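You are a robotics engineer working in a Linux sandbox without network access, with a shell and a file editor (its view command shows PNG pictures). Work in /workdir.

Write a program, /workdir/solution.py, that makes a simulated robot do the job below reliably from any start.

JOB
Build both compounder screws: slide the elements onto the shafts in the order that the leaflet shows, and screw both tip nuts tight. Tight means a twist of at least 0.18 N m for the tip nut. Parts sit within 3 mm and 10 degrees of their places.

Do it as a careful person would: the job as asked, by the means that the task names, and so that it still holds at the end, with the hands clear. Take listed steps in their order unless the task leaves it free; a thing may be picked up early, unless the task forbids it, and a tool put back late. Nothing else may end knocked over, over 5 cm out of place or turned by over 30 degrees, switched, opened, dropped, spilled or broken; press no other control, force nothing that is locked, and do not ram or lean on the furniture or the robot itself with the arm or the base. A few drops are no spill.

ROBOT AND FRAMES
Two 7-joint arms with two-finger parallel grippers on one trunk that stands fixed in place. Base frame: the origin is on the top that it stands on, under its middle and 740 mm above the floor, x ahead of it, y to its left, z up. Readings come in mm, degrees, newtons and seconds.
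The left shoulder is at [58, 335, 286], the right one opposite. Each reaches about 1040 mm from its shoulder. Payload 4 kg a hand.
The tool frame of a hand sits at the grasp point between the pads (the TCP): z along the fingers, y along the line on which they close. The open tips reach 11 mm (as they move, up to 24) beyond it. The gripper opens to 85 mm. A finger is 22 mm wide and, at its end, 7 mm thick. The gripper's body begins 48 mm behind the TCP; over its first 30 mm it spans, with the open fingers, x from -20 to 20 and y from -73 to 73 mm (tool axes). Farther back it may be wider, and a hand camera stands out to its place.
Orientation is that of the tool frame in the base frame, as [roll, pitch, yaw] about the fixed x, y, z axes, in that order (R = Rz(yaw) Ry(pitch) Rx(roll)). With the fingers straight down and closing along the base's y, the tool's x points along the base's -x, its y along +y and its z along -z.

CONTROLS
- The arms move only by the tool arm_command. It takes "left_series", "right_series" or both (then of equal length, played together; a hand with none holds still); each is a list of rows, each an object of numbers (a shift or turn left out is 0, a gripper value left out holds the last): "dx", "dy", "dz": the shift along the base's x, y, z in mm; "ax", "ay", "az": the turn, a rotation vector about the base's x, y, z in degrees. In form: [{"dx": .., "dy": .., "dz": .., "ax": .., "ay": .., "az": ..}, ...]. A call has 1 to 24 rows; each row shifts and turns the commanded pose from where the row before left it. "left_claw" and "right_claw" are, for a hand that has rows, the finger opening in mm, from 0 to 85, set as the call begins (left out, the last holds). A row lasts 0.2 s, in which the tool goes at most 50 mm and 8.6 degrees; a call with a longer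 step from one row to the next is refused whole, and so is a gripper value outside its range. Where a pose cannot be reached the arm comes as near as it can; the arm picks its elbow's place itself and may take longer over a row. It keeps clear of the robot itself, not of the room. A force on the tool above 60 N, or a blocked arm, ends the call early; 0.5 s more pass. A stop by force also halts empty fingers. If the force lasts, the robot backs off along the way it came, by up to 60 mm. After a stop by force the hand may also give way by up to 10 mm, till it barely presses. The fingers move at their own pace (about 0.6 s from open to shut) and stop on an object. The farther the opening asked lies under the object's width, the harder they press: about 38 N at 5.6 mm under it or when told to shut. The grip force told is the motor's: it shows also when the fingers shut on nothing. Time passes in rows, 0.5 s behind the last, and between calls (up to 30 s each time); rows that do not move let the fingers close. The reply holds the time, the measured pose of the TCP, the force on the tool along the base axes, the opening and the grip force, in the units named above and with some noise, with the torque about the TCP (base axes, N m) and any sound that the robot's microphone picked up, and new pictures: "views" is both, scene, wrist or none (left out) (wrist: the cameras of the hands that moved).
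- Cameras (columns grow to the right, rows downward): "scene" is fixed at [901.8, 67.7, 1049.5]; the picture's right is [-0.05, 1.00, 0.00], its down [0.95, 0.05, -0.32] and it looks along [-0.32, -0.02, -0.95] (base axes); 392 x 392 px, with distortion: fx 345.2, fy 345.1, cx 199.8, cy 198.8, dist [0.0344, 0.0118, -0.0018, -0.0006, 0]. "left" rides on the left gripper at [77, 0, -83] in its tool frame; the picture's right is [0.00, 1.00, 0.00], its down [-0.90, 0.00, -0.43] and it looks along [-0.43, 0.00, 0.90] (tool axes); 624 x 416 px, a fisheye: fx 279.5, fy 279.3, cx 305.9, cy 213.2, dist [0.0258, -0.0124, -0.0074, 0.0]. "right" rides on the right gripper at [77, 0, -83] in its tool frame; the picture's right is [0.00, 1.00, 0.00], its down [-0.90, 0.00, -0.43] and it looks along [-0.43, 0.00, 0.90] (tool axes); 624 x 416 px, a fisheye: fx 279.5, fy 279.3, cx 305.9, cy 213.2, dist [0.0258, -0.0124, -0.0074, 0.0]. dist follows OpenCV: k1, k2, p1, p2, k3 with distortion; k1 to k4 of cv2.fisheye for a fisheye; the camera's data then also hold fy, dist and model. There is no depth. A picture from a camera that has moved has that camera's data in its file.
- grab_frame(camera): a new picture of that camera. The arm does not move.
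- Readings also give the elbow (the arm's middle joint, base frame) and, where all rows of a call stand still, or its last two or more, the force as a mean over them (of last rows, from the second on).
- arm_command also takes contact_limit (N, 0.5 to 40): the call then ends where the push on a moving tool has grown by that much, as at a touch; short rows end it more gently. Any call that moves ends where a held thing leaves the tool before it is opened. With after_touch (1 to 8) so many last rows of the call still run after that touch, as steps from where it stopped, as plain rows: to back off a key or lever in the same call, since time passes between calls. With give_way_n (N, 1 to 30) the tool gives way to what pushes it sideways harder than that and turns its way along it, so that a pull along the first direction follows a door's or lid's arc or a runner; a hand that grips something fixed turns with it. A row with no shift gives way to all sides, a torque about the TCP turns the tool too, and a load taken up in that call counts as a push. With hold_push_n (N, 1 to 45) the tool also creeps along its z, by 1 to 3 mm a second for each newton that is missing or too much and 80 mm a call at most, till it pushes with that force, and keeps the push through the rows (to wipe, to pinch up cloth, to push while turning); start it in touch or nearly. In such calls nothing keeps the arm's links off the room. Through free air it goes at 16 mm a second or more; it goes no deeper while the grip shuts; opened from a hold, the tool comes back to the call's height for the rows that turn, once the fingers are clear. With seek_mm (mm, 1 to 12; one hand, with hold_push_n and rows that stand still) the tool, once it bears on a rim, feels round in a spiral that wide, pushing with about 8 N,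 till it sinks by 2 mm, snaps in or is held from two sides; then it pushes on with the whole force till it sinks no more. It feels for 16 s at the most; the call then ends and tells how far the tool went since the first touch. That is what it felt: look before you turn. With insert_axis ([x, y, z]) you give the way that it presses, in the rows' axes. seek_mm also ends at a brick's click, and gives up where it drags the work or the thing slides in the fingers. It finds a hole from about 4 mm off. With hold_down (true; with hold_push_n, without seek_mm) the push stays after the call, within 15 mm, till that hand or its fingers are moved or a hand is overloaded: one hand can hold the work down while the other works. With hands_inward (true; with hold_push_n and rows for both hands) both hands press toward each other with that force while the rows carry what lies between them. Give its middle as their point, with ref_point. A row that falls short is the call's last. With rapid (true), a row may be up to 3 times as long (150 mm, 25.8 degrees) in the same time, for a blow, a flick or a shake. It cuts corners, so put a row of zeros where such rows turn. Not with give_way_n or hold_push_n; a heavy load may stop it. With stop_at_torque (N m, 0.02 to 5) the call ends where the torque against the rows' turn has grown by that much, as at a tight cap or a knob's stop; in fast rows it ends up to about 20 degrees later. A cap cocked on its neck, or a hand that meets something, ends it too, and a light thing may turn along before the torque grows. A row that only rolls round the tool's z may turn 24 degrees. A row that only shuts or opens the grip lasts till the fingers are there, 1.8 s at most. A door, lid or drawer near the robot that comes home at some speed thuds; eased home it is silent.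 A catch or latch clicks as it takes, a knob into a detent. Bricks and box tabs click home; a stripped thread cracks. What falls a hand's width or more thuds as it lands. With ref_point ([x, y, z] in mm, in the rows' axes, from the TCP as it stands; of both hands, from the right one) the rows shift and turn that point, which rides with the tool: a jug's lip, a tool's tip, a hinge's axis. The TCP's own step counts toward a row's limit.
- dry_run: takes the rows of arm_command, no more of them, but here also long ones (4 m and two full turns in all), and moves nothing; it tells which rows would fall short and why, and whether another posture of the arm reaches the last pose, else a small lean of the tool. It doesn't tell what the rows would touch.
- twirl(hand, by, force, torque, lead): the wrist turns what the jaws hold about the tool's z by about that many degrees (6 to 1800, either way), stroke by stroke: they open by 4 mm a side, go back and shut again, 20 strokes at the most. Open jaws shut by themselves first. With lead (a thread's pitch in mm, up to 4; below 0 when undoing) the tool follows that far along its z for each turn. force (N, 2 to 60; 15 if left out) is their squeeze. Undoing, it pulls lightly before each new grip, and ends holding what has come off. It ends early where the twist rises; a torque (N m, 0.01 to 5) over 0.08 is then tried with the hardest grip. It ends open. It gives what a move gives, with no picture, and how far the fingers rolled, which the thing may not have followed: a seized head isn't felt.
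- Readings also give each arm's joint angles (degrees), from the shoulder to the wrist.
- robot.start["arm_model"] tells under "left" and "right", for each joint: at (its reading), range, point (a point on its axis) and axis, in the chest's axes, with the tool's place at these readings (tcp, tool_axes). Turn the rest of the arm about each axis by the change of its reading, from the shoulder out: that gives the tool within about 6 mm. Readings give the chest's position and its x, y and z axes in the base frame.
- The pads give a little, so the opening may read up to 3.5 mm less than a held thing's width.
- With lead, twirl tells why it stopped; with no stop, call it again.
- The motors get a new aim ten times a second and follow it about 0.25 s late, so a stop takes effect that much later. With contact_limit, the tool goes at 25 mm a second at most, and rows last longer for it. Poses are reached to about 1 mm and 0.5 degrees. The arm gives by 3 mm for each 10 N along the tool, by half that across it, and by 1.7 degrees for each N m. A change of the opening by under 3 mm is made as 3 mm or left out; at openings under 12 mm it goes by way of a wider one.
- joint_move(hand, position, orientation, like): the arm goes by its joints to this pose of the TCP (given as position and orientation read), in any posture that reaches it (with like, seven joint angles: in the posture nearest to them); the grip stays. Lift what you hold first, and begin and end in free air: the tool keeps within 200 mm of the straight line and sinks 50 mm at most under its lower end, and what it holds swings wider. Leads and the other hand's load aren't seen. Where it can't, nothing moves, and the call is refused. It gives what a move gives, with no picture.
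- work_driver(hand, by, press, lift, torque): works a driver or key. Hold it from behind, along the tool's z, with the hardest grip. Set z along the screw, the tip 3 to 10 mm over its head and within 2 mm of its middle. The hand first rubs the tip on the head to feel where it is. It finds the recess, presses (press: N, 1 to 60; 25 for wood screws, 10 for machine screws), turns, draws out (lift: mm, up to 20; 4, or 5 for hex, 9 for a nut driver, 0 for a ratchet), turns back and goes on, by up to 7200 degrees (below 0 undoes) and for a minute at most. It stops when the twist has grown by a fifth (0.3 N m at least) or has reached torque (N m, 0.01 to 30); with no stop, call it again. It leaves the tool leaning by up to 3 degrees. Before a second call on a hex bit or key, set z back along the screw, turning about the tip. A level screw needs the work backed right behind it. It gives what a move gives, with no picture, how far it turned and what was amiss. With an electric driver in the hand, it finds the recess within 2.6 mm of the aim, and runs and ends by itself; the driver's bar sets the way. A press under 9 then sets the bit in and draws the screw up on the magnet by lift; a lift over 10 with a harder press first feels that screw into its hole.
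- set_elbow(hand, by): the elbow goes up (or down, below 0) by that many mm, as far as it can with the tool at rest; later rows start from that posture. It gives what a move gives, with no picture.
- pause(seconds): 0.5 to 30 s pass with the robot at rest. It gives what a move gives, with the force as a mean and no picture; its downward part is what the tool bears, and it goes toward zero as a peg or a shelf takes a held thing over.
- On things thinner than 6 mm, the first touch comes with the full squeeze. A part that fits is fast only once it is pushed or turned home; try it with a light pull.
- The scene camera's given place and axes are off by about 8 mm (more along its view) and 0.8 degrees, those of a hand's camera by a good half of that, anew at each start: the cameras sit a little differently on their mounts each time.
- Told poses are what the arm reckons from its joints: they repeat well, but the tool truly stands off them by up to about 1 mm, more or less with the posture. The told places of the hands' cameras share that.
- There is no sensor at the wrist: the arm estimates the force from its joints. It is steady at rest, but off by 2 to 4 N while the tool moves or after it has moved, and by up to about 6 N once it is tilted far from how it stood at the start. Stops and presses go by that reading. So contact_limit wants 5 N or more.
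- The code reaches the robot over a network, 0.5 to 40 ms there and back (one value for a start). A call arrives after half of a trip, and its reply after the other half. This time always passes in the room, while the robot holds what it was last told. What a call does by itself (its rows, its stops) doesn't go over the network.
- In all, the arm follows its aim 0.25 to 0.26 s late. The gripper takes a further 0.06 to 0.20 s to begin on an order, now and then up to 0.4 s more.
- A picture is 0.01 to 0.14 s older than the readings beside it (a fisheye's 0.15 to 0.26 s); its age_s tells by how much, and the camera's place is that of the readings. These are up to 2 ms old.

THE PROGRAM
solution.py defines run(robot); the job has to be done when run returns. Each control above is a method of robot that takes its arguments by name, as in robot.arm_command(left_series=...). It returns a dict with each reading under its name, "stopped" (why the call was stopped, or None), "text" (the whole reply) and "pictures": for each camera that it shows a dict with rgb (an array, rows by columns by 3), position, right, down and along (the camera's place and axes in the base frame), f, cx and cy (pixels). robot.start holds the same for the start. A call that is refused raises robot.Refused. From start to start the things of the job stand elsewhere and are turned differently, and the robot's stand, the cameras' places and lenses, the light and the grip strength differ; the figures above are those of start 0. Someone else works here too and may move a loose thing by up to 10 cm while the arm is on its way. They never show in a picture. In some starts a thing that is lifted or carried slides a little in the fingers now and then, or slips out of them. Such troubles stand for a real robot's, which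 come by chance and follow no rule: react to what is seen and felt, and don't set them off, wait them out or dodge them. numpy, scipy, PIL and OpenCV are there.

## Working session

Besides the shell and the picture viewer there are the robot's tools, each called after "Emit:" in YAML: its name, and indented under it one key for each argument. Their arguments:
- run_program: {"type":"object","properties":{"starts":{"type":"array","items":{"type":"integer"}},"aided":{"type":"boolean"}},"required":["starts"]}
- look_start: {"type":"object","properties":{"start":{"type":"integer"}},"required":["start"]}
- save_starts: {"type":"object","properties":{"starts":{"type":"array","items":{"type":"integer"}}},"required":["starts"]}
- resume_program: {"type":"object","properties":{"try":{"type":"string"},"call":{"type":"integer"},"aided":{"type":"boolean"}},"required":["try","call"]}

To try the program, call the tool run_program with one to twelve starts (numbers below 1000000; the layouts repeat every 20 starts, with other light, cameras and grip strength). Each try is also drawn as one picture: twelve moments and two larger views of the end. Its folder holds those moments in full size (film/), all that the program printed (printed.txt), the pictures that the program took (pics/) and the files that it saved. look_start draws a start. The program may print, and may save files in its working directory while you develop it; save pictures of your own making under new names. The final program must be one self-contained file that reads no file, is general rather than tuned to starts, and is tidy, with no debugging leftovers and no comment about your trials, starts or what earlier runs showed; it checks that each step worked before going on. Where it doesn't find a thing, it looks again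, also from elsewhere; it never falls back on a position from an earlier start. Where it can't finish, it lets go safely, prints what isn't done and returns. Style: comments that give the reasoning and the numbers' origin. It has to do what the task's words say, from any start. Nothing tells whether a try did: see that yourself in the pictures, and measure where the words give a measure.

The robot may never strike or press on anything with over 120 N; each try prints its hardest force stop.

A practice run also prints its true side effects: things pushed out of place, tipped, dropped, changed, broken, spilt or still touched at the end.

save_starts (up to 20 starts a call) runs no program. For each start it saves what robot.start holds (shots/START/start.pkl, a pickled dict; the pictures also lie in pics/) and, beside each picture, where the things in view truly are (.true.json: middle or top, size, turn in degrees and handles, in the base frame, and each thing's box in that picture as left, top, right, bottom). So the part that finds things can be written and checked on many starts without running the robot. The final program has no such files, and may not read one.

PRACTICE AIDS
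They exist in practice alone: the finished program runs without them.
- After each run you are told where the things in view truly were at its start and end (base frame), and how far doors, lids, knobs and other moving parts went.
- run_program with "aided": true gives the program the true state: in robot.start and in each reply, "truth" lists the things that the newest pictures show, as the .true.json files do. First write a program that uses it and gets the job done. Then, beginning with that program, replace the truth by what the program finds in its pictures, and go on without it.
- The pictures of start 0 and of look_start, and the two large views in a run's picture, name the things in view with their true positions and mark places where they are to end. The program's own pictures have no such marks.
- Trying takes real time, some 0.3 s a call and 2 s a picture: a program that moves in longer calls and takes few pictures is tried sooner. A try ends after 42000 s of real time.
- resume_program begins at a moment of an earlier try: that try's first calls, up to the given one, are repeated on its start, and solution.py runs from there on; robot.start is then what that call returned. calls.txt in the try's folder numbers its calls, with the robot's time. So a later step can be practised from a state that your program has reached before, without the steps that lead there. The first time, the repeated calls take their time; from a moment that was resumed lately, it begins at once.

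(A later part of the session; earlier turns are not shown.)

```bash
cd /workdir && ls && wc -l src/*.py && cat mk.sh && cat src/00_head.py src/10_view.py
```

```text
dev
mk.sh
par.sh
pics
plot.py
runs
shots
solution.py
src
start0
tab.py
v
  132 src/00_head.py
  176 src/10_view.py
  234 src/20_find.py
  421 src/30_arm.py
  190 src/40_lookout.py
  414 src/50_build.py
 1567 total
#!/bin/bash
# ./mk.sh [extra files]: src/*.py (+ extras, e.g. dev/hook.py) -> solution.py
cd /workdir; cat src/*.py "$@" > solution.py; python -c "import solution" 2>&1 | tail -5; rm -rf __pycache__; wc -l solution.py
"""Builds both compounder screws: stacks the elements on the two shafts and tightens the tip nuts.

Lengths are in mm and angles in degrees, in the base frame unless said otherwise.

A hand pose is (x, y, z, azimuth, tilt). The jaws always close along a level line; azimuth is the
side on which the hand camera sits, and tilt leans the hand away from that side, camera on top.
"""
import contextlib
import functools
import itertools
from dataclasses import dataclass, replace

import cv2
import numpy as np
from scipy import ndimage
from scipy.optimize import least_squares
from scipy.spatial.transform import Rotation

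# Sizes of the kit, measured on it.
HEIGHT = {"long": 30.0, "short": 18.0, "kneading": 25.0, "toothed": 16.0, "nut": 27.0}
WIDTH = {"long": 35.0, "short": 35.0, "kneading": 35.0, "toothed": 35.0, "nut": 27.0}
NUT_BAND = 12.0                     # height of the knurled band under the nut's cone
BODY = {**HEIGHT, "nut": NUT_BAND}  # the length that the fingers can take
NUT_ENTRY, NUT_PITCH = 4.5, 1.25    # it drops so far over the M8 stud before its thread bites
NUT_TURNS = 6.0                     # the stud's other 7.5 mm
NUT_TORQUE = 0.18                   # N m, as the job asks
TRAY = (270.0, 255.0, 12.0)
TRAY_FLOOR, TRAY_WALL = 4.0, 3.0
PLATE = (200.0, 90.0, 16.0)
SHAFT_OFFSET = 50.0                 # from the plate's middle, along its length
COLLAR_TOP, STUD_FOOT, STUD_TOP = 28.0, 165.0, 177.0
LEAFLET = (420.0, 193.0, 265.0)     # width, depth with its foot, height
LEAFLET_LEAN = 135.0                # the sheet's top edge lies this far behind its bottom edge
WORK_AREA = (1200.0, 600.0)         # round the trays; it stops 100 mm short of the bench's ends
CLEAR_HEIGHT = 370.0                # a TCP this high keeps the hand well above all of the kit

# The leaflet's steps, from the collar up; each step puts one part on each shaft.
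ORDER = ("long", "short", "kneading", "long", "toothed", "short", "nut")

# The hand, from the robot's description (tool frame).
CAMERA_PLACE = np.array([77.0, 0.0, -83.0])
FINGER_TIP = 22.5                   # beyond the TCP, at openings of 27 to 50 mm
FINGER_HALF = 11.0
PALM = -48.0
WIDE_OPEN = 85.0

UP = np.array([0.0, 0.0, 1.0])


class Setback(Exception):
    """A step did not work; the caller may try it another way."""


class Lost(Setback):
    """A part is not where it should be; it was last known to be at the spot."""

    def __init__(self, message, spot):
        super().__init__(message)
        self.spot = spot


def wrap(angle, period=360.0):
    return (angle + period / 2) % period - period / 2


def heading(angle):
    """Level unit vector(s) for an azimuth."""
    a = np.radians(angle)
    return np.stack([np.cos(a), np.sin(a), np.zeros_like(a)], -1)


def bearing(vector):
    return np.degrees(np.arctan2(vector[..., 1], vector[..., 0]))


def apart(a, b):
    """Level distance(s) between points or poses."""
    return np.linalg.norm(a[..., :2] - b[..., :2], axis=-1)


def unit(v):
    return v / (np.linalg.norm(v, axis=-1, keepdims=True) + 1e-12)


def turn_matrix(rotvec):
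    return Rotation.from_rotvec(rotvec, degrees=True).as_matrix()


def tool_axes(pose):
    """Rotation matrix (or matrices) of the tool for hand pose(s)."""
    pose = np.asarray(pose, float)
    side, tilt = heading(pose[..., 3]), np.radians(pose[..., 4:5])
    x = side * np.cos(tilt) + UP * np.sin(tilt)
    z = side * np.sin(tilt) - UP * np.cos(tilt)
    return np.stack([x, np.cross(z, x), z], -1)


def pose_with(point, place, azimuth, tilt):
    """The hand pose(s) that bring a point of the tool frame to a place."""
    azimuth, tilt = np.broadcast_arrays(azimuth, tilt)
    pose = np.zeros(azimuth.shape + (5,))
    pose[..., 3], pose[..., 4] = azimuth, tilt
    pose[..., :3] = place - np.einsum("...ij,...j->...i", tool_axes(pose), point)
    return pose


def raised(pose, by):
    pose = np.array(pose, float)
    pose[..., 2] += by
    return pose


def lattice(*axes):
    """All combinations of the values along the axes, one a row."""
    return np.stack(np.meshgrid(*axes, indexing="ij"), -1).reshape(-1, len(axes)).astype(float)


def place(points, poses):
    """Points of a thing's frame in the base frame, for each pose (x, y, z, turn) of the thing.

    A tipped thing's pose goes on with its lean toward the side that it is turned to, and its roll.
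    """
    if poses.shape[-1] == 6:
        axes = Rotation.from_euler("ZYZ", poses[..., 3:], degrees=True).as_matrix()
        return (points @ axes.swapaxes(-1, -2) + poses[..., None, :3]).astype(poses.dtype)
    x, y, z = np.transpose(points).astype(poses.dtype)
    cos, sin = np.cos(np.radians(poses[..., 3:])), np.sin(np.radians(poses[..., 3:]))
    return np.stack([x * cos - y * sin, x * sin + y * cos, z + 0 * cos], -1) + poses[..., None, :3]


def axis_of(poses):
    return place(UP[None], poses)[..., 0, :] - poses[..., :3]


# ---------------------------------------------------------------- pictures

class View:
    """A picture and its camera. Colours are logarithms, so that contrasts don't depend on the light."""

    def __init__(self, picture, tool=None, mount=None, opening=None):
        self.picture = picture
        self.tool = tool or (np.zeros(3), np.eye(3))
        self.mount = np.zeros(6) if mount is None else mount
        # A hand camera's place is reckoned from the tool's, so that what it finds suits the tool's readings.
        self.origin = picture["position"] if tool is None else tool[0] + tool[1] @ CAMERA_PLACE
        self.opening = opening

    def image(self):
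        rgb = np.asarray(self.picture["rgb"], np.float32)
        image = np.log(cv2.GaussianBlur(rgb, (0, 0), 0.6) + 15)     # 15 tames the grain in the dark
        if self.opening is not None:
            image[self.hidden()] = np.nan
        return image

    def with_tool_at(self, position, axes, opening=None):
        """The same picture as if the tool stood elsewhere, for things that ride with the tool."""
        turned = {name: axes @ (self.picture[name] @ self.tool[1]) for name in ("right", "down", "along")}
        return View({**self.picture, **turned}, (position, axes), self.mount, opening)

    def project(self, points):
        """Pixels (column, row) of points, by OpenCV's lens models; far outside if not in view."""
        picture, k, frame = self.picture, self.picture["dist"], self.tool[1]
        axes = turn_matrix(frame @ self.mount[3:]) @ np.transpose(
            [picture["right"], picture["down"], picture["along"]])
        x, y, z = np.moveaxis(((points - self.place) @ axes).astype(points.dtype), -1, 0)
        if picture["model"] == "fisheye":
            radius = np.hypot(x, y) + 1e-9
            angle = np.arctan2(radius, z)
            a2 = angle * angle
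            scale = angle * (1 + a2 * (k[0] + a2 * (k[1] + a2 * (k[2] + a2 * k[3])))) / radius
            x, y, seen = x * scale, y * scale, angle < 1.07      # the lens's circle ends at 63 degrees
        else:
            x, y = x / np.maximum(z, 1), y / np.maximum(z, 1)
            r2 = np.minimum(x * x + y * y, 2)
            scale = 1 + r2 * (k[0] + r2 * (k[1] + r2 * k[4])) + 2 * (k[2] * y + k[3] * x)
            x, y, seen = x * scale + k[3] * r2, y * scale + k[2] * r2, r2 < 2
        return np.stack([np.where(seen, picture["f"] * x + picture["cx"], -99),
                         picture["fy"] * y + picture["cy"]], -1)

    @property
    def place(self):
        return self.origin + self.tool[1] @ self.mount[:3]

    def colours(self, points):
        """What the picture shows at these points; NaN where it can't show them."""
        pixels = self.project(points).astype(np.float32).reshape(len(points), -1, 2)
        found = cv2.remap(self.image, pixels, None, cv2.INTER_LINEAR, borderValue=(np.nan,) * 3)
        return found.reshape(points.shape)

    def hidden(self):
        """The pixels that the hand's own fingers, their links and the palm cover."""
        half, tip = self.opening / 2, np.interp(self.opening, (50, 85), (FINGER_TIP, 12)) - 1
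        mask = np.zeros(np.shape(self.picture["rgb"])[:2], np.uint8)
        boxes = (((-11, 11), (half - 0.5, half + 9), (tip - 40, tip)),
                 ((-20, 20), (half + 2, half + 35), (-70, tip - 38)),
                 ((-20, 20), (0, 75), (-80, -56)))
        for box, side in itertools.product(boxes, (-1, 1)):
            points = lattice(*(np.linspace(*ends, 5) for ends in box)) * [1, side, 1]
            pixels = self.project(self.tool[0] + points @ self.tool[1].T).astype(np.int32)
            if (pixels[:, 0] > -99).any():
                cv2.fillConvexPoly(mask, cv2.convexHull(pixels[pixels[:, 0] > -99]), 1)
        return mask > 0


def any_edge(inner, outer):
    """Any step in colour; the root keeps a few glints from outweighing a long faint edge."""
    return (((inner - outer) ** 2).mean(-1) + 0.02 ** 2) ** 0.25 - 0.02 ** 0.5


@dataclass
class Outline:
    """Edges of a thing in its own frame. Its pose is (x, y, z, turn about the vertical)."""
    points: np.ndarray
    normals: np.ndarray             # outward
    weights: np.ndarray             # below 0 where the thing shows no edge
    contrast: callable = any_edge   # how well the colours just inside and outside suit this edge
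    wall: float = 0.0               # where a wall this high faces the camera, its foot is the edge
    ends: bool = False              # the edges lie on two end faces; only one can face a camera

    def __add__(self, other):
        return Outline(np.vstack([self.points, other.points]), np.vstack([self.normals, other.normals]),
                       np.r_[self.weights, other.weights], self.contrast)

    def score(self, views, poses, gap=0.0):
        """Mean contrast of the edges at each pose, between points a gap or a pixel to either side."""
        poses, total, seen = np.array(poses, np.float32, ndmin=2), 0, 0
        edges, normals = place(self.points, poses), place(self.normals, poses) - poses[:, None, :3]
        for view in views:
            points, toward = edges, view.place.astype(np.float32) - edges
            if self.wall:
                points = edges - np.float32(UP * self.wall) * ((toward * normals).sum(-1, keepdims=True) > 0)
            pixel = np.linalg.norm(toward.mean((0, 1))) / view.picture["f"]
            across = normals * np.float32(max(gap, pixel))
            contrast = self.contrast(view.colours(points - across), view.colours(points + across))
            if self.ends:
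                facing = (axis_of(poses) * unit(toward[:, 0])).sum(1, keepdims=True)
                contrast[facing * np.sign(self.points[:, 2]) < 0.2] = np.nan
            total += np.nan_to_num(contrast) @ self.weights
            # Unseen edges count little, so that a thing half in view can still be told.
            seen += np.where(np.isfinite(contrast), 1, 0.15) @ self.weights.clip(0)
        return total / seen

    def fit(self, views, guess, span, step):
        """The best pose within the span of a guess, and its score: a grid first, then ever finer."""
        radius = np.linalg.norm(self.points[:, :2], axis=1).max()
        scale = np.array([1, 1, 1, np.degrees(1 / radius)])
        reach = np.ceil(np.array(span) / scale / step)
        best, finest = np.array(guess, float), step / 16
        for attempt in range(12):
            offsets = lattice(*(np.arange(-n, n + 1) for n in reach))
            poses = best + offsets * scale * step
            scores = np.concatenate([self.score(views, poses[i:i + 2000], step) for i in range(0, len(poses), 2000)])
            # A slight pull to the guess settles what the edges in view leave free.
            scores -= 0.01 * abs(scores) * (((poses - guess) / np.maximum(span, 1)) ** 2).sum(1)
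            scores[(abs(poses - guess) > np.add(span, 1e-6)).any(1)] = -1
            best, reach = poses[np.argmax(scores)], np.sign(reach) * 2
            if attempt == 0 or abs(offsets[np.argmax(scores)]).max() < 2:
                step /= 2
            if step < finest:
                break
        return best, scores.max()

    def scan(self, views, feet):
        """Score and turn of the best pose at each point of a grid of feet that lie 1 mm apart.

        The contrasts are mapped once for each height and direction; a pose then only adds them up.
        """
        @functools.cache
        def colours(height):
            return [view.colours(feet + np.float32(UP * height)) for view in views]

        @functools.cache
        def contrasts(height, direction):
            shift = np.c_[np.zeros((2, 2)), 1.2 * heading(direction * 22.5)[1::-1]]
            maps = [self.contrast(*(cv2.warpAffine(image, np.eye(2, 3) + side * shift, image.shape[1::-1],
                                                   borderValue=(np.nan,) * 3) for side in (1, -1)))
                    for image in colours(height)]
            return np.pad(np.nansum(maps, 0) / (np.isfinite(maps).sum(0, np.float32) + 0.3), 20)

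        turns, (rows, columns) = np.arange(0.0, 180, 11.25), feet.shape[:2]
        scores = np.zeros((len(turns), rows, columns), np.float32)
        directions = bearing(self.normals)
        for turn, score in zip(turns, scores):
            points = place(self.points, np.array([20, 20, 0, turn])).round().astype(int)
            for (i, j, height), direction, weight in zip(points, directions + turn, self.weights):
                score += contrasts(height, round(direction / 22.5) % 8)[i:i + rows, j:j + columns] * float(weight)
        return scores.max(0) / self.weights.clip(0).sum(), turns[scores.argmax(0)]


def polygon(corners, height, spacing, weight=1.0, **options):
    """The outline of a level polygon whose corners run anticlockwise."""
    corners = np.array([*corners, corners[0]], float)
    way = np.r_[0, np.cumsum(np.linalg.norm(np.diff(corners, axis=0), axis=1))]
    count = 4 * round(way[-1] / spacing / 4)
    marks = (np.arange(count) + 0.5) * way[-1] / count
    side = unit(np.diff(corners, axis=0))[np.searchsorted(way, marks) - 1]
    x, y = (np.interp(marks, way, values) for values in corners.T)
    return Outline(np.c_[x, y, x * 0 + height], np.c_[side[:, 1], -side[:, 0], x * 0], x * 0 + weight,
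                   **options)


def ring(radius, count=96):
    return heading(np.arange(count) * 360 / count)[:, :2] * np.reshape(radius, (-1, 1))


def rectangle(length, width):
    return np.array([(1, -1), (1, 1), (-1, 1), (-1, -1)]) * [length / 2, width / 2]
```

```bash
cd /workdir && cat src/20_find.py
```

```text
# ---------------------------------------------------------------- how the things look

def warmth(colour):
    """Red over blue. Against the wood it is lower by 0.17 on a tray and by 0.85 on the stand's plate."""
    return colour[..., 0] - colour[..., 2]


def teal_edge(inner, outer):
    step = outer - inner
    return np.minimum(warmth(step) / 0.85, (step[..., 0] - step[..., 1]) / 0.6).clip(0, 1.2)


def panel_edge(inner, outer):
    """The dark teal drawing of the plate on the leaflet, against the paper."""
    step = outer - inner
    return np.minimum(warmth(step) / 0.45, step.mean(-1)).clip(0, 1)


def tray_edge(inner, outer):
    return 1 - abs(warmth(outer - inner) / 0.17 - 1).clip(0, 1)


def faint_edge(inner, outer):
    """Capped, so that the strong edges of a rim nearby count no more than the thing's own."""
    return np.minimum(any_edge(inner, outer), 0.3)


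def light_edge(inner, outer):
    return np.tanh((inner - outer).mean(-1) / 0.4)


def dark_edge(inner, outer):
    return np.tanh((outer - inner).mean(-1))


def on_sheet(left, right, low, high, **options):
    """A rectangle on the leaflet's front sheet, measured from the middle of its bottom edge."""
    middle = np.array([left + right, low + high]) / 2
    flat = polygon(rectangle(right - left, high - low) + middle, 0, 18, **options)
    sheet = np.array([[0, 1, 0], unit(np.array([-LEAFLET_LEAN, 0, LEAFLET[2]])), [0, 0, 0]])
    return Outline(flat.points @ sheet, flat.normals @ sheet, flat.weights, flat.contrast)


def rim_outline():
    """Both edges of a rim's top, which is lighter than the shade beside it."""
    outside = rectangle(*TRAY[:2])
    inside = (outside - np.sign(outside) * TRAY_WALL)[::-1]
    return polygon(outside, TRAY[2], 6, contrast=light_edge) + polygon(inside, TRAY[2], 6)


def finger_outline():
    """The edges of the wide open fingers' tips, in the tool frame: (from, to, outward) for one of them."""
    edges = np.array([[(-9.9, 0, 0), (9.1, 0, 0), (0, -1, 0)], [(9.1, 0, 0), (9.1, 8, 0), (0.8, 0, 0.6)],
                      [(9.1, 8, 0), (9.1, 8, -8), (0, 1, 0)], [(-9.9, 0, 0), (-9.9, 0, -30), (0, -1, 0)]])
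    points = np.linspace(edges[:, 0], edges[:, 1], 10)[1:-1].reshape(-1, 3) + [0, WIDE_OPEN / 2, 10]
    normals, mirror = np.tile(edges[:, 2], (8, 1)), [1, -1, 1]
    return Outline(np.r_[points, points * mirror], np.r_[normals, normals * mirror], np.ones(64), dark_edge)


def part_outline(kind):
    """The edges of an upright part's top, and the lines near them that show none."""
    height, angle = HEIGHT[kind], np.arange(96) * 3.75
    if kind == "nut":
        # The knurled band mirrors the floor and hardly shows. The cone's sheen runs out from its tip.
        # It changes slowly, so it is compared over three times the usual distance.
        cone = polygon(ring(6), 21.4, 2, -1) + polygon(ring(9), 17.3, 2, -1)
        sheen = Outline(cone.points, 3 * np.cross(UP, cone.normals), -cone.weights)
        cone.normals = 3 * unit(cone.normals - 1.34 * UP)
        return (polygon(ring(13), NUT_BAND, 1.5, contrast=faint_edge) + polygon(ring(1.8), height, 0.8)
                + cone + sheen + polygon(ring(17), NUT_BAND, 3, -0.5))
    if kind == "toothed":
        face = ring(np.interp(abs(wrap(angle, 45)), (7.5, 15), (18, 14)))
    else:
        face = ring(1) * [18, 12]
    return (polygon(BORE, height, 1.2) + polygon(face, height, 2.4, 0.7)
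            + polygon(ring(1) * [10.5, 8.5], height, 3.5, -1.5))


def ends_outline(kind):
    """The edges of both ends of a part, from the middle of the length that the fingers can take."""
    top = part_outline(kind)
    if kind == "nut":
        bottom = polygon(ring(4), 0, 0.8) + polygon(ring(8.5), 0, 3, -1.5) + polygon(ring(13), 0, 2)
    else:
        bottom = replace(top, points=top.points * [1, 1, 0])
    both = top + bottom
    return Outline(both.points[::2] - UP * BODY[kind] / 2, both.normals[::2], both.weights[::2], ends=True)


BORE = ring(7).clip([-7, -5], [7, 5])       # 14 mm across, with two flats 10 mm apart
BORE_OUTLINE = {kind: polygon(BORE, HEIGHT[kind], 0.6) for kind in ORDER}
PLATE_OUTLINE = polygon(rectangle(*PLATE[:2]), PLATE[2], 12, contrast=teal_edge, wall=PLATE[2])
TRAY_OUTLINE = polygon(rectangle(*TRAY[:2]), TRAY[2] / 2, 26, contrast=tray_edge)
RIM_OUTLINE = rim_outline()
PANEL_OUTLINE = on_sheet(30, 180, 13, 80, contrast=panel_edge)
SHEET_OUTLINE = on_sheet(-210, 210, 0, 297) + on_sheet(30, 180, 13, 80)
STUD_OUTLINE = polygon(ring(4), STUD_TOP, 0.7) + polygon(ring(2.2), STUD_TOP, 0.9, -1.5)
FINGER_OUTLINE = finger_outline()
PART_OUTLINE = {kind: part_outline(kind) for kind in HEIGHT}
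ENDS_OUTLINE = {kind: ends_outline(kind) for kind in HEIGHT}

LEAST_SCORE = {kind: 0.1 if kind == "nut" else 0.27 for kind in HEIGHT}     # a little under a faint part's

# A top's range of brightness and of warmth against the ground round it, glints allowed for.
PART_COLOUR = {"long": ((-0.6, 1.2), (-0.55, 0.02)), "short": ((-1.5, 0.3), (-0.6, -0.1)),
               "kneading": ((-1.5, 1.0), (0.1, 2.0)), "toothed": ((-1.8, 1.0), (-2.0, -0.6)),
               "nut": ((-0.7, 0.7), (-0.55, 0.02))}


def odd_hue(views, points):
    """For a grid of points 1 mm apart: how much a part-sized patch differs in hue from all round it.

    Steel is bluer than wood, tray and their shadows; brass is much yellower.
    """
    disc = cv2.getStructuringElement(cv2.MORPH_ELLIPSE, (27, 27))
    maps = []
    for view in views:
        hue = warmth(view.colours(points[::2, ::2]))
        seen = np.isfinite(hue) & (unit(view.place - points[::2, ::2])[..., 2] > 0.5)
        hue = cv2.medianBlur(hue[tuple(ndimage.distance_transform_edt(~seen, return_indices=True)[1])], 3)
        odd = np.maximum(cv2.morphologyEx(hue, cv2.MORPH_BLACKHAT, disc) - 0.02,
                         cv2.morphologyEx(hue, cv2.MORPH_TOPHAT, disc) - 0.25)
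        maps.append(np.where(seen, np.tanh(odd.clip(0) / 0.12), np.nan))
    odd = np.nansum(maps, 0) / np.maximum(np.isfinite(maps).sum(0), 1)
    return cv2.resize(ndimage.gaussian_filter(odd, 3.5), points.shape[1::-1])


def peaks(points, values, least):
    """The points of a grid where the values are highest for a part's width around, the highest first."""
    tops = (values == ndimage.maximum_filter(values, 41)) & (values > least)
    return points[tops][np.argsort(-values[tops])].astype(float)


def has_colour(views, kind, pose):
    """Whether the top at this pose has the colour of that kind of part."""
    top = polygon(ring(1) * [11, 8.5], 16 if kind == "nut" else HEIGHT[kind], 3).points
    ground = polygon(ring(40), 0, 8).points
    steps = [np.nanmedian(face, 0) - np.nanmedian(around, 0)
             for face, around in ([view.colours(place(p, pose)) for p in (top, ground)] for view in views)
             if np.isfinite(face).any() and np.isfinite(around).any()]
    if not steps:
        return False
    step = np.median(steps, 0)
    return all(low < value < high for value, (low, high) in zip((step.mean(), warmth(step)), PART_COLOUR[kind]))


def stands_out(views, kind, foot):
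    """By how much a spot's hue differs from nearly all round it: 0.05 or more for a part.

    A rim's shadow is as grey as steel, but it runs on to both sides.
    """
    core, around = polygon(ring(6), 18, 3).points, polygon(ring(0.8 * WIDTH[kind]), 10, 3).points
    hues = ([warmth(view.colours(foot + points)) for points in (core, around)] for view in views)
    steps = [np.nanpercentile(abs(outer - np.nanmedian(inner)), 15)
             for inner, outer in hues if np.isfinite(inner).any() and np.isfinite(outer).any()]
    return np.median(steps) if 2 * len(steps) >= min(len(views), 4) else 0.0


def upright_parts(views, feet, free):
    """(score, kind, pose) of what looks like an upright part on the free points of a grid, best first."""
    found = []
    for kind in HEIGHT:
        score, turn = PART_OUTLINE[kind].scan(views, feet)
        tops = free & (score == ndimage.maximum_filter(score, 25)) & (score > 0.7 * LEAST_SCORE[kind])
        for guess in np.c_[feet[tops], turn[tops]]:
            pose, fit = PART_OUTLINE[kind].fit(views, guess, (2, 2, 0, 0 if kind == "nut" else 9), 1)
            if (fit > LEAST_SCORE[kind] and has_colour(views, kind, pose)
                    and (kind != "nut" or stands_out(views, kind, pose[:3]) > 0.035)):
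                found.append((fit, kind, pose))
    kept = []
    for one in sorted(found, key=lambda one: -one[0]):
        if all(np.linalg.norm(one[2][:2] - other[2][:2]) > 28 for other in kept):
            kept.append(one)
    return kept


def any_pose(views, kind, foot):
    """Pose and score of a part that lies or leans in any way over a spot: the best of many guesses breed."""
    random, count = np.random.default_rng(0), 6000
    # On level ground a part lies on its side, and a nut also on its cone; on a ledge it may lean any way.
    lean = np.where(random.random(count) < 0.5, random.uniform(0, 160 if kind == "nut" else 90, count),
                    random.choice((90, 133) if kind == "nut" else (90,), count))
    poses = np.c_[foot + random.normal(size=(count, 3)) * [2.5, 2.5, 1], random.uniform(0, 360, count), lean,
                  random.uniform(0, 180, count)]
    poses[:, 2] += abs(heading(lean)) @ [BODY[kind] / 2, WIDTH[kind] / 2, 0]
    for step, parents in zip(np.geomspace(2, 0.3, 9), np.geomspace(200, 3, 9).astype(int)):
        scores = ENDS_OUTLINE[kind].score(views, poses, step)
        best = poses[np.argsort(-scores)[:parents]]
        poses = np.r_[best, np.resize(best, (800, 6)) + random.normal(size=(800, 6)) * step * [0.5, 0.5, 0.5, 4, 3, 6]]
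    return best[0], scores.max()


@dataclass
class Sighting:
    """One thing in several views of one camera: marks on it, and the pixels where each view shows them."""
    pose: np.ndarray
    marks: np.ndarray
    pixels: dict
    slack: tuple                    # how far each value of the pose may be off

    @classmethod
    def of_bore(cls, views, foot):
        """Of an element whose kind isn't known yet: a kneading block's height is within 10 mm of any."""
        kind, pose = "kneading", np.r_[foot, 0]
        marks = UP[None] * HEIGHT[kind]
        fits = {view: PART_OUTLINE[kind].fit([view], pose, (12, 12, 0, 90), 1.4) for view in views}
        return cls(pose, marks, {view: view.project(place(marks, fit)) for view, (fit, score) in fits.items()
                                 if score > LEAST_SCORE[kind]}, (50, 50, 10, 1))

    @classmethod
    def of_fingers(cls, views):
        views = [view.with_tool_at(np.zeros(3), np.eye(3)) for view in views]
        fit, _ = FINGER_OUTLINE.fit(views, np.zeros(4), (14, 12, 24, 0), 1.3)
        marks = FINGER_OUTLINE.points[::7]
        return cls(np.zeros(4), marks, {views[0]: views[0].project(place(marks, fit))}, (0.3,) * 4)


def calibrate(mount, sightings):
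    """Sets a camera's mount, in place, so that its views agree on things whose heights are known."""
    def misfit(values):
        mount[:] = values[:6]
        errors = [mount / [10, 10, 18, 1.2, 1.2, 1.2]]      # twice the stated mounting errors
        for sighting, shift in zip(sightings, values[6:].reshape(-1, 4)):
            marks = place(sighting.marks, sighting.pose + shift)
            errors += [shift / sighting.slack] + [((view.project(marks) - seen) * (seen[:, :1] > 0)).ravel()
                                                  for view, seen in sighting.pixels.items()]
        return np.concatenate(errors)

    values = np.r_[mount, np.ones(4 * len(sightings))]
    for loss, scale in (("soft_l1", 3.0), ("cauchy", 0.7)):
        values = least_squares(misfit, values, loss=loss, f_scale=scale).x
    mount[:] = values[:6]
```

```bash
cd /workdir && cat src/30_arm.py
```

```text
# ---------------------------------------------------------------- the bench and the arms

@dataclass(eq=False)
class Part:
    kind: str
    pose: np.ndarray                # the ground under it, and azimuth of its bore's long axis or of its lean
    score: float = 1.0              # how well it matched its outline
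    lean: float = 0.0
    middle: float = None            # how high the middle of its body lies over the ground
    failures: int = 0

    def __post_init__(self):
        self.middle = self.middle if self.lean else BODY[self.kind] / 2
        self.radius = np.hypot(WIDTH[self.kind], HEIGHT[self.kind] * bool(self.lean)) / 2
        self.height = self.middle + self.radius if self.lean else HEIGHT[self.kind]

    @property
    def foot(self):
        return self.pose[:3]


class Bench:
    """What is known of the things on the bench, and how far a point is from them."""

    def __init__(self):
        self.stand = None           # middle of the plate, azimuth of its length
        self.leaflet = None         # middle of its bottom edge, azimuth that it faces
        self.leaflet_doubt = 30.0   # how far off that may be
        self.trays = []
        self.area = None            # middle of the work area, azimuth of the bench's length
        self.parts = []             # the loose ones
        self.stacks = ([], [])      # the kinds on each shaft
        self.arms = []
        self.working = None         # the arm that is out of its parking place

    def shaft(self, index, height=0.0):
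        return self.stand[:3] + heading(self.stand[3]) * SHAFT_OFFSET * (2 * index - 1) + UP * height

    def seat(self, index):
        """The height at which a shaft's next part is to sit."""
        return COLLAR_TOP + sum(HEIGHT[kind] for kind in self.stacks[index])

    def loose_count(self, kind):
        return 2 * ORDER.count(kind) - sum(stack.count(kind) for stack in self.stacks)

    def distance(self, points, ignore=()):
        """To the nearest thing; ignore lists the parts and shafts (by index) that the hand is to meet."""
        # Upright cylinders (x, y, radius, top): the trunk's post and the shoulders' columns first.
        posts = [(0, 0, 55, 700)] + [(*arm.shoulder[:2], 55, arm.shoulder[2]) for arm in self.arms]
        posts += [(*part.foot[:2], part.radius, part.foot[2] + part.height)
                  for part in self.parts if part not in ignore]
        for index in range(2 if self.stand is not None else 0):
            if index not in ignore:
                posts += [(*self.shaft(index)[:2], *size) for size in ((18, self.seat(index)), (10, STUD_TOP))]
        x, y, radius, top = np.array(posts, points.dtype).T
        aside = np.hypot(points[..., :1] - x, points[..., 1:2] - y) - radius
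        nearest = np.hypot(np.maximum(aside, 0), np.maximum(points[..., 2:] - top, 0)).min(-1)
        if self.area is not None:   # what stands beyond the bench's ends is given 100 mm of height
            inside = -beyond(points, self.area, (WORK_AREA[0] + 150, np.inf))
            nearest = np.minimum(nearest, np.hypot(inside.clip(0), (points[..., 2] - 100).clip(0)))
        return np.minimum(nearest, self.leaflet_distance(points))

    def floor(self, points):
        """The height of what a part would stand on at these points."""
        on_tray = np.any([beyond(points, tray, TRAY) < 0 for tray in self.trays], axis=0)
        return np.where(beyond(points, self.stand, PLATE) < 0, PLATE[2], TRAY_FLOOR * on_tray)

    def ledge_distance(self, points):
        """To the nearest of the low things that a fingertip could land on: the rims and the plate."""
        gaps = [(abs(beyond(points, tray, TRAY) + TRAY_WALL / 2) - TRAY_WALL / 2, TRAY[2]) for tray in self.trays]
        gaps.append((beyond(points, self.stand, PLATE), PLATE[2]))
        return np.min([np.hypot(aside.clip(0), (points[..., 2] - top).clip(0)) for aside, top in gaps], axis=0)

    def leaflet_distance(self, points):
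        if self.leaflet is None:
            return np.full(points.shape[:-1], np.inf)
        offset, front = points - self.leaflet[:3], heading(self.leaflet[3])
        across = np.cross(UP, front)
        offset = offset - np.clip(offset @ across, -LEAFLET[0] / 2, LEAFLET[0] / 2)[..., None] * across
        ridge = UP * LEAFLET[2] - front * LEAFLET_LEAN
        gaps = []
        for foot in (np.zeros(3), -front * LEAFLET[1]):     # the tent's two sheets
            slope = ridge - foot
            share = np.clip((offset - foot) @ slope / (slope @ slope), 0, 1)
            gaps.append(np.linalg.norm(offset - foot - share[..., None] * slope, axis=-1))
        return np.minimum(*gaps) - self.leaflet_doubt


def beyond(points, pose, size):
    """How far points lie outside the rectangle of a thing; below 0 inside."""
    offset = abs((points - pose[:3]) @ heading(pose[3] + np.array([0, 90])).T)
    return (offset - np.array(size[:2]) / 2).max(-1)


def hand_spheres(opening, loaded):
    """Spheres (x, y, z, radius; tool frame) round the hand. The first nine may go near the bench."""
    half = opening / 2
    low = [(x, s * (half + out), z, r) for s in (-1, 1)
           for x, out, z, r in ((-6, 3.5, 15, 7), (6, 3.5, 15, 7), (-5, 6, 0, 9), (5, 6, 0, 9))]
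    low.append((0, 0, 12, 26) if loaded else low[0])
    links = [(0, s * y, z, r) for s in (-1, 1)
             for y, z, r in ((half + 10, -18, 14), (half + 20, -40, 20), (46, -66, 27))]
    cameras = [(86, 0, -95, 30), (55, 0, -175, 48)]
    wrist = [(0, 0, -72, 25)] + [(0, 0, -z, 48) for z in range(110, 320, 50)]
    return np.array(low + links + cameras + wrist, float)


class Arm:
    """One arm: its readings, its kinematics, and moves that keep clear of the bench's things."""

    LINK_RADIUS = 62.0              # the links are about 50 mm in radius; the rest is margin
    ROW_SHIFT, ROW_TURN = 40.0, 8.0  # a little under the limits of a row

    def __init__(self, robot, bench, side):
        self.robot, self.bench, self.side = robot, bench, side
        self.reply = robot.start
        self.model = {k: np.array(v) for k, v in robot.start["arm_model"][side].items()}
        self.chest = np.array(robot.start["chest position"])
        point = self.model["point"]
        self.shoulder = self.chest + [*point[0, :2], point[1, 2]]
        ends = np.vstack([point[1::2], self.model["tcp"]])
        self.upper, self.fore, self.reach = np.linalg.norm(np.diff(ends, axis=0), axis=1)
        self.aim = self.measured()  # rows count from the commanded pose, which no reading gives
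        self.mount = np.zeros(6)    # the camera's offset from its told place: shift, turn (tool frame)
        self.parking = np.array([450, 540, 350, 30, 0]) * np.sign(self.shoulder[1]) ** np.array([0, 1, 0, 1, 0])
        self.held = None            # the Grasp by which it holds a part
        self.random = np.random.default_rng(0)

    # Readings

    def read(self, name):
        return np.array(self.reply[f"{self.side}_{name}"], float)

    def measured(self):
        axes = Rotation.from_euler("xyz", self.read("orientation"), degrees=True).as_matrix()
        return self.read("position"), axes

    @property
    def pose(self):
        position, axes = self.aim
        azimuth = np.degrees(np.arctan2(axes[0, 1], -axes[1, 1]))
        return np.array([*position, azimuth, np.degrees(np.arctan2(axes[2, 0], -axes[2, 2]))])

    @property
    def opening(self):
        return float(self.read("gripper_width"))

    def call(self, control, **arguments):
        reply = getattr(self.robot, control)(**arguments)
        for arm in self.bench.arms:
            arm.reply = reply
        if control != "arm_command" or reply["stopped"]:
            self.aim = self.measured()
        if self.held and (self.opening < self.held.width - 5 or "left the tool" in str(reply["stopped"])):
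            self.held, self.aim = None, self.measured()
            raise Lost("the part slipped out of the fingers", self.pose[:3])
        return reply

    # Kinematics

    def chain(self, joints):
        """TCP, tool axes, and each joint's point and axis at these joint angles."""
        turn, shift, points, axes = np.eye(3), self.chest, [], []
        for point, axis, angle in zip(self.model["point"], unit(self.model["axis"]),
                                      joints - self.model["at"]):
            points.append(turn @ point + shift)
            axes.append(turn @ axis)
            turn = turn @ turn_matrix(axis * angle)
            shift = points[-1] - turn @ point
        return (turn @ self.model["tcp"] + shift, turn @ self.model["tool_axes"].T,
                np.array(points), np.array(axes))

    def predict(self, poses):
        """Elbows, wrists and degrees to spare along rows: the arm moves its joints the least."""
        joints, elbows, wrists, spare = self.read("joint angles"), [], [], []
        for pose in poses:
            for _ in range(3):
                tcp, turn, points, axes = self.chain(joints)
                error = np.r_[(pose[:3] - tcp) / 1000,
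                              Rotation.from_matrix(tool_axes(pose) @ turn.T).as_rotvec()]
                rates = np.hstack([np.cross(axes, tcp - points) / 1000, axes])
                step = rates @ np.linalg.solve(rates.T @ rates + 1e-4 * np.eye(6), error)
                joints = joints + np.degrees(step)
            elbows.append(points[3])
            wrists.append(points[5])
            low, high = self.model["range"].T
            spare.append(np.minimum(joints - low, high - joints).min())
        return np.array(elbows), np.array(wrists), np.array(spare)

    def posture(self, poses):
        """Elbows, wrists and degrees to spare at these poses, with the elbow straight up."""
        axes = tool_axes(poses)
        wrist = poses[:, :3] - self.reach * axes[..., 2]
        span = np.linalg.norm(wrist - self.shoulder, axis=1)
        line = unit(wrist - self.shoulder)
        hinge = unit(np.cross(UP, line))
        cosine = (span ** 2 - self.upper ** 2 - self.fore ** 2) / (2 * self.upper * self.fore)
        bend = np.degrees(np.arccos(np.clip(cosine, -1, 1)))
        along = np.minimum((span ** 2 + self.upper ** 2 - self.fore ** 2) / (2 * span), self.upper)
        rise = np.sqrt(self.upper ** 2 - along ** 2)
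        elbow = self.shoulder + line * along[:, None] + np.cross(line, hinge) * rise[:, None]
        forearm = unit(wrist - elbow)
        pivot = unit(np.cross(forearm, axes[..., 2]))
        swing, nod, roll = (np.degrees(np.arccos(np.clip((a * b).sum(1), -1, 1))) for a, b in
                            ((pivot, hinge), (forearm, axes[..., 2]), (pivot, -axes[..., 1])))
        lean = np.degrees(np.arccos(line[:, 2]) - np.arctan2(rise, along))
        # Besides the joints' ends, singular postures are shunned: an upright upper arm, a straight elbow or wrist.
        end = self.model["range"][:, 1]
        spare = np.min([2 * (lean - 8), bend - 15, end[3] - 4 - bend, 140 - swing, nod - 15, end[5] - 5 - nod,
                        end[6] - 12 - roll], axis=0)
        return elbow, wrist, spare

    def link_points(self, elbow, wrist):
        """Points along the upper arm and the forearm."""
        share = np.linspace(0, 1, 9)[:, None]
        upper = self.shoulder + share[2:] * (elbow - self.shoulder)[:, None]
        return np.concatenate([upper, elbow[:, None] + share[2::2] * (wrist - elbow)[:, None]], 1)

    def clearance(self, poses, elbow, wrist, opening, loaded, ignore=()):
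        """The least gap at each pose between this arm and the things, the bench or the parked arm."""
        spheres = hand_spheres(opening, loaded)
        hand = poses[:, None, :3] + np.einsum("nij,kj->nki", tool_axes(poses), spheres[:, :3])
        links = self.link_points(elbow, wrist)
        other = next(arm for arm in self.bench.arms if arm is not self)
        elbow, wrist, _ = other.posture(other.parking[None])
        body = np.vstack([other.link_points(elbow, wrist)[0, ::2], np.linspace(wrist[0], other.parking[:3], 5)])
        mine = np.concatenate([hand[:, -8:], links[:, ::2], poses[:, None, :3]], 1)
        between = np.linalg.norm(mine[:, :, None] - body, axis=-1).min((1, 2))
        return np.min([(self.bench.distance(hand, ignore) - spheres[:, 3]).min(1),
                       (hand[:, 9:, 2] - spheres[9:, 3]).min(1) - TRAY[2],
                       self.bench.leaflet_distance(links).min(1) - self.LINK_RADIUS,
                       between - 160], axis=0)   # two hands' half widths, cameras included

    def strain(self, poses, opening, loaded=False, ignore=()):
        """A cost that grows near joint ends and obstacles; infinite where a pose can't be taken."""
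        elbow, wrist, spare = self.posture(poses)
        cost = np.full(len(poses), np.inf)
        able = spare > 0
        gap = self.clearance(poses[able], elbow[able], wrist[able], opening, loaded, ignore)
        cost[able] = np.where(gap > 2, np.exp(-spare[able] / 12) + 2 * np.exp(-gap / 8), np.inf)
        return cost

    # Moves

    def steps(self, corners, shift=ROW_SHIFT):
        """Poses, one a row, along straight legs through the corners."""
        poses = []
        for a, b in zip(corners, corners[1:]):
            count = max(np.linalg.norm(b[:3] - a[:3]) / shift,
                        np.linalg.norm(b[3:] - a[3:]) / self.ROW_TURN, 1)
            poses += list(np.linspace(a, b, int(np.ceil(count)) + 1)[1:])
        return np.array(poses)

    def route(self, goal, opening, ignore):
        """Corners of a free way to the goal: straight if it can be, else over random corners."""
        def margins(poses):
            elbow, wrist, spare = self.posture(poses)
            if spare.min() < -15:
                return np.array([spare.min(), 0.0])
            gap = self.clearance(poses, elbow, wrist, opening, self.held is not None, ignore)
            return np.array([spare.min(), gap.min()])

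        start = self.pose
        # A way can't keep more room than its own ends have.
        needed = np.minimum([0, 15], margins(np.array([start, goal])) - 1)
        turn = wrap(goal[3] - start[3])
        ways = []
        for attempt in range(1500):
            end = np.array(goal, float)
            end[3] = start[3] + turn - (attempt % 2) * np.copysign(360, turn)
            corners = [start, end]
            if attempt > 1:
                spread = min(attempt / 300, 1.5)
                shares = np.sort(self.random.uniform(-0.3, 1.3, (2, 1)).clip(0, 1), axis=0)
                via = start + shares * (end - start)
                via += self.random.normal(size=(2, 5)) * [90, 90, 0, 25, 12] * spread
                via[:, 2] += self.random.uniform(0, 1, 2) * np.maximum(370 - via[:, 2], 0)
                via[:, 4] = via[:, 4].clip(-40, 65)
                corners = [start, *via, end]
            if (margins(self.steps(corners, shift=15)) >= needed).all():
                ways.append(corners)
                if attempt == 0 or len(ways) == 8:
                    break
        if not ways:
            raise Setback(f"the {self.side} arm finds no free way")
        return min(ways, key=lambda corners: len(self.steps(corners)))

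    def play(self, poses, **options):
        """Sends poses as rows, and returns whether they ran to their end."""
        position, axes = self.aim
        rows = []
        for pose in poses:
            turn = Rotation.from_matrix(tool_axes(pose) @ axes.T).as_rotvec(degrees=True)
            values = np.r_[pose[:3] - position, turn].round(4).tolist()
            rows.append(dict(zip(("dx", "dy", "dz", "ax", "ay", "az"), values)))
            position, axes = np.array(pose[:3]), tool_axes(pose)
        reply = self.call("arm_command", **{f"{self.side}_series": rows}, **options)
        # The tool wanders by about 0.5 mm round its aim, so a reading corrects the aim in part only;
        # after a stop or a row that fell short, the aim is where the tool got.
        at, turned = self.measured()
        ended = not reply["stopped"] and np.linalg.norm(at - position) < 4
        slip = Rotation.from_matrix(turned @ axes.T).as_rotvec(degrees=True)
        ended = ended and np.linalg.norm(slip) < 2.5
        gain = 0.15 if ended else 1.0
        self.aim = position + gain * (at - position), turn_matrix(gain * slip) @ axes
        return ended

    def lift_elbow(self):
        """Raises the elbow, unless that takes it over the shoulder, which winds up joints 1 and 3."""
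        elbow, wrist, _ = self.posture(self.pose[None])
        outward = (elbow[0] - self.shoulder)[:2] @ unit((wrist[0] - self.shoulder)[:2])
        if outward * np.sign(self.read("joint angles")[1]) > 50:
            self.call("set_elbow", hand=self.side, by=300)

    def unwind(self, spot):
        """Goes straight to a spot in free air, turning the last joint back to its middle on the way."""
        joints, goal = self.read("joint angles"), self.pose
        goal[:3] = spot
        goal[3] -= joints[6] * self.chain(joints)[3][6, 2]
        self.follow(self.steps([self.pose, goal]))
        self.lift_elbow()

    def wake(self):
        """From any start posture to one on its own side, with the elbow up and no joint near its end."""
        self.rise(CLEAR_HEIGHT)
        # An upper arm that leans back is first raised over a near hand; it then swings straight forward.
        for reach in (480,) if self.read("joint angles")[1] > 0 else (220, 480):
            self.unwind([*(self.shoulder + heading(np.copysign(25.0, self.shoulder[1])) * reach)[:2], CLEAR_HEIGHT])

    def park(self):
        self.travel(self.parking)
        self.bench.working = None

    def travel(self, goal, opening=None, ignore=()):
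        """Goes to a pose through free air, raising the elbow wherever the rows would let it sag."""
        if self.bench.working not in (None, self):
            self.bench.working.park()
        self.bench.working = self
        options = {} if opening is None else {f"{self.side}_claw": float(opening)}
        widest = max(self.opening, opening or 0)
        for _ in range(3):
            if self.read("joint angles")[1] < 0:
                self.wake()
            poses = self.steps(self.route(goal, widest, ignore))
            ended = True
            while len(poses) and ended:
                count = self.safe_rows(poses[:24], widest, ignore)
                if count < min(len(poses), 4):
                    self.lift_elbow()
                    count = max(self.safe_rows(poses[:24], widest, ignore), 2)
                ended = self.play(poses[:count], **options)
                poses = poses[count:]
            sag = self.posture(self.pose[None])[0][0, 2] - self.read("elbow")[2]
            if sag > 14:
                self.lift_elbow()
            if ended:
                return
            if self.reply["stopped"]:
                break
        raise Setback(f"the {self.side} arm did not get there: {self.reply['stopped'] or 'out of reach'}")

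    def safe_rows(self, poses, opening, ignore):
        """How many of these rows keep nearly the room that was planned with the elbow up."""
        loaded = self.held is not None
        elbow, wrist, spare = self.predict(poses)
        gap = self.clearance(poses, elbow, wrist, opening, loaded, ignore)
        high, wrist, _ = self.posture(poses)
        planned = self.clearance(poses, high, wrist, opening, loaded, ignore)
        good = (gap > np.minimum(planned - 4, 20)) & (spare > 4) & (elbow[:, 2] > high[:, 2] - 70)
        return int(np.cumprod(good).sum())

    def line(self, goal, speed=120.0, **options):
        """Goes straight to a pose nearby at speed (mm/s); returns whether it got there."""
        start, goal = self.pose, np.array(goal, float)
        goal[3] = start[3] + wrap(goal[3] - start[3])
        return self.follow(self.steps([start, goal], shift=speed * 0.2), **options)

    def rise(self, height):
        """Straight up, till the TCP is at least that high."""
        if self.pose[2] < height:
            self.line(raised(self.pose, height - self.pose[2]))

    def follow(self, poses, **options):
        return all(self.play(poses[i:i + 24], **options) for i in range(0, len(poses), 24))

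    def grip(self, opening):
        self.call("arm_command", **{f"{self.side}_series": [{"dx": 0}],
                                    f"{self.side}_claw": float(opening)})
        return self.opening

    def look(self):
        """A picture from the hand, once it has settled: pictures lag the readings by up to 0.26 s."""
        reply = self.call("arm_command", **{f"{self.side}_series": [{"dx": 0}]}, views="wrist")
        return View(reply["pictures"][self.side], self.measured(), self.mount, self.opening)

    def look_round(self, target, distance, count, slant=(0, 30)):
        """Up to count views of the target from so far and so many degrees aslant: easy ones, and unlike."""
        azimuth, side = self.random.uniform(0, 360, (2, 6000))
        angle = np.radians(self.random.uniform(*slant, (6000, 1)))
        back = heading(side) * np.sin(angle) + UP * np.cos(angle)
        poses = pose_with(CAMERA_PLACE, target + back * distance, azimuth, self.random.uniform(-20, 50, 6000))
        # The free middle of the picture lies 12 degrees from the tool's z, toward the fingers.
        sight = np.einsum("nij,ni->nj", tool_axes(poses), -back) @ [-0.21, 0, 0.98]
        usable = (sight > np.cos(np.radians(18))) & (poses[:, 2] > 80)
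        poses, back = poses[usable], back[usable]
        cost = self.strain(poses, WIDE_OPEN) + abs(poses[:, 4] - 10) / 150
        chosen = []
        while len(chosen) < count and np.isfinite(cost).any():
            best = np.argmin(cost)
            chosen.append(poses[best])
            cost += 2 * np.exp(-(wrap(poses[:, 3] - poses[best, 3]) / 45) ** 2) + back @ back[best]
        # In the order of the last joint's angle, which is 0 with the camera facing away from the shoulder.
        chosen.sort(key=lambda pose: wrap(pose[3] - bearing(target - self.shoulder)))
        views = []
        for pose in chosen:
            with contextlib.suppress(Setback):
                self.travel(pose, WIDE_OPEN)
                views.append(self.look())
        return views
```

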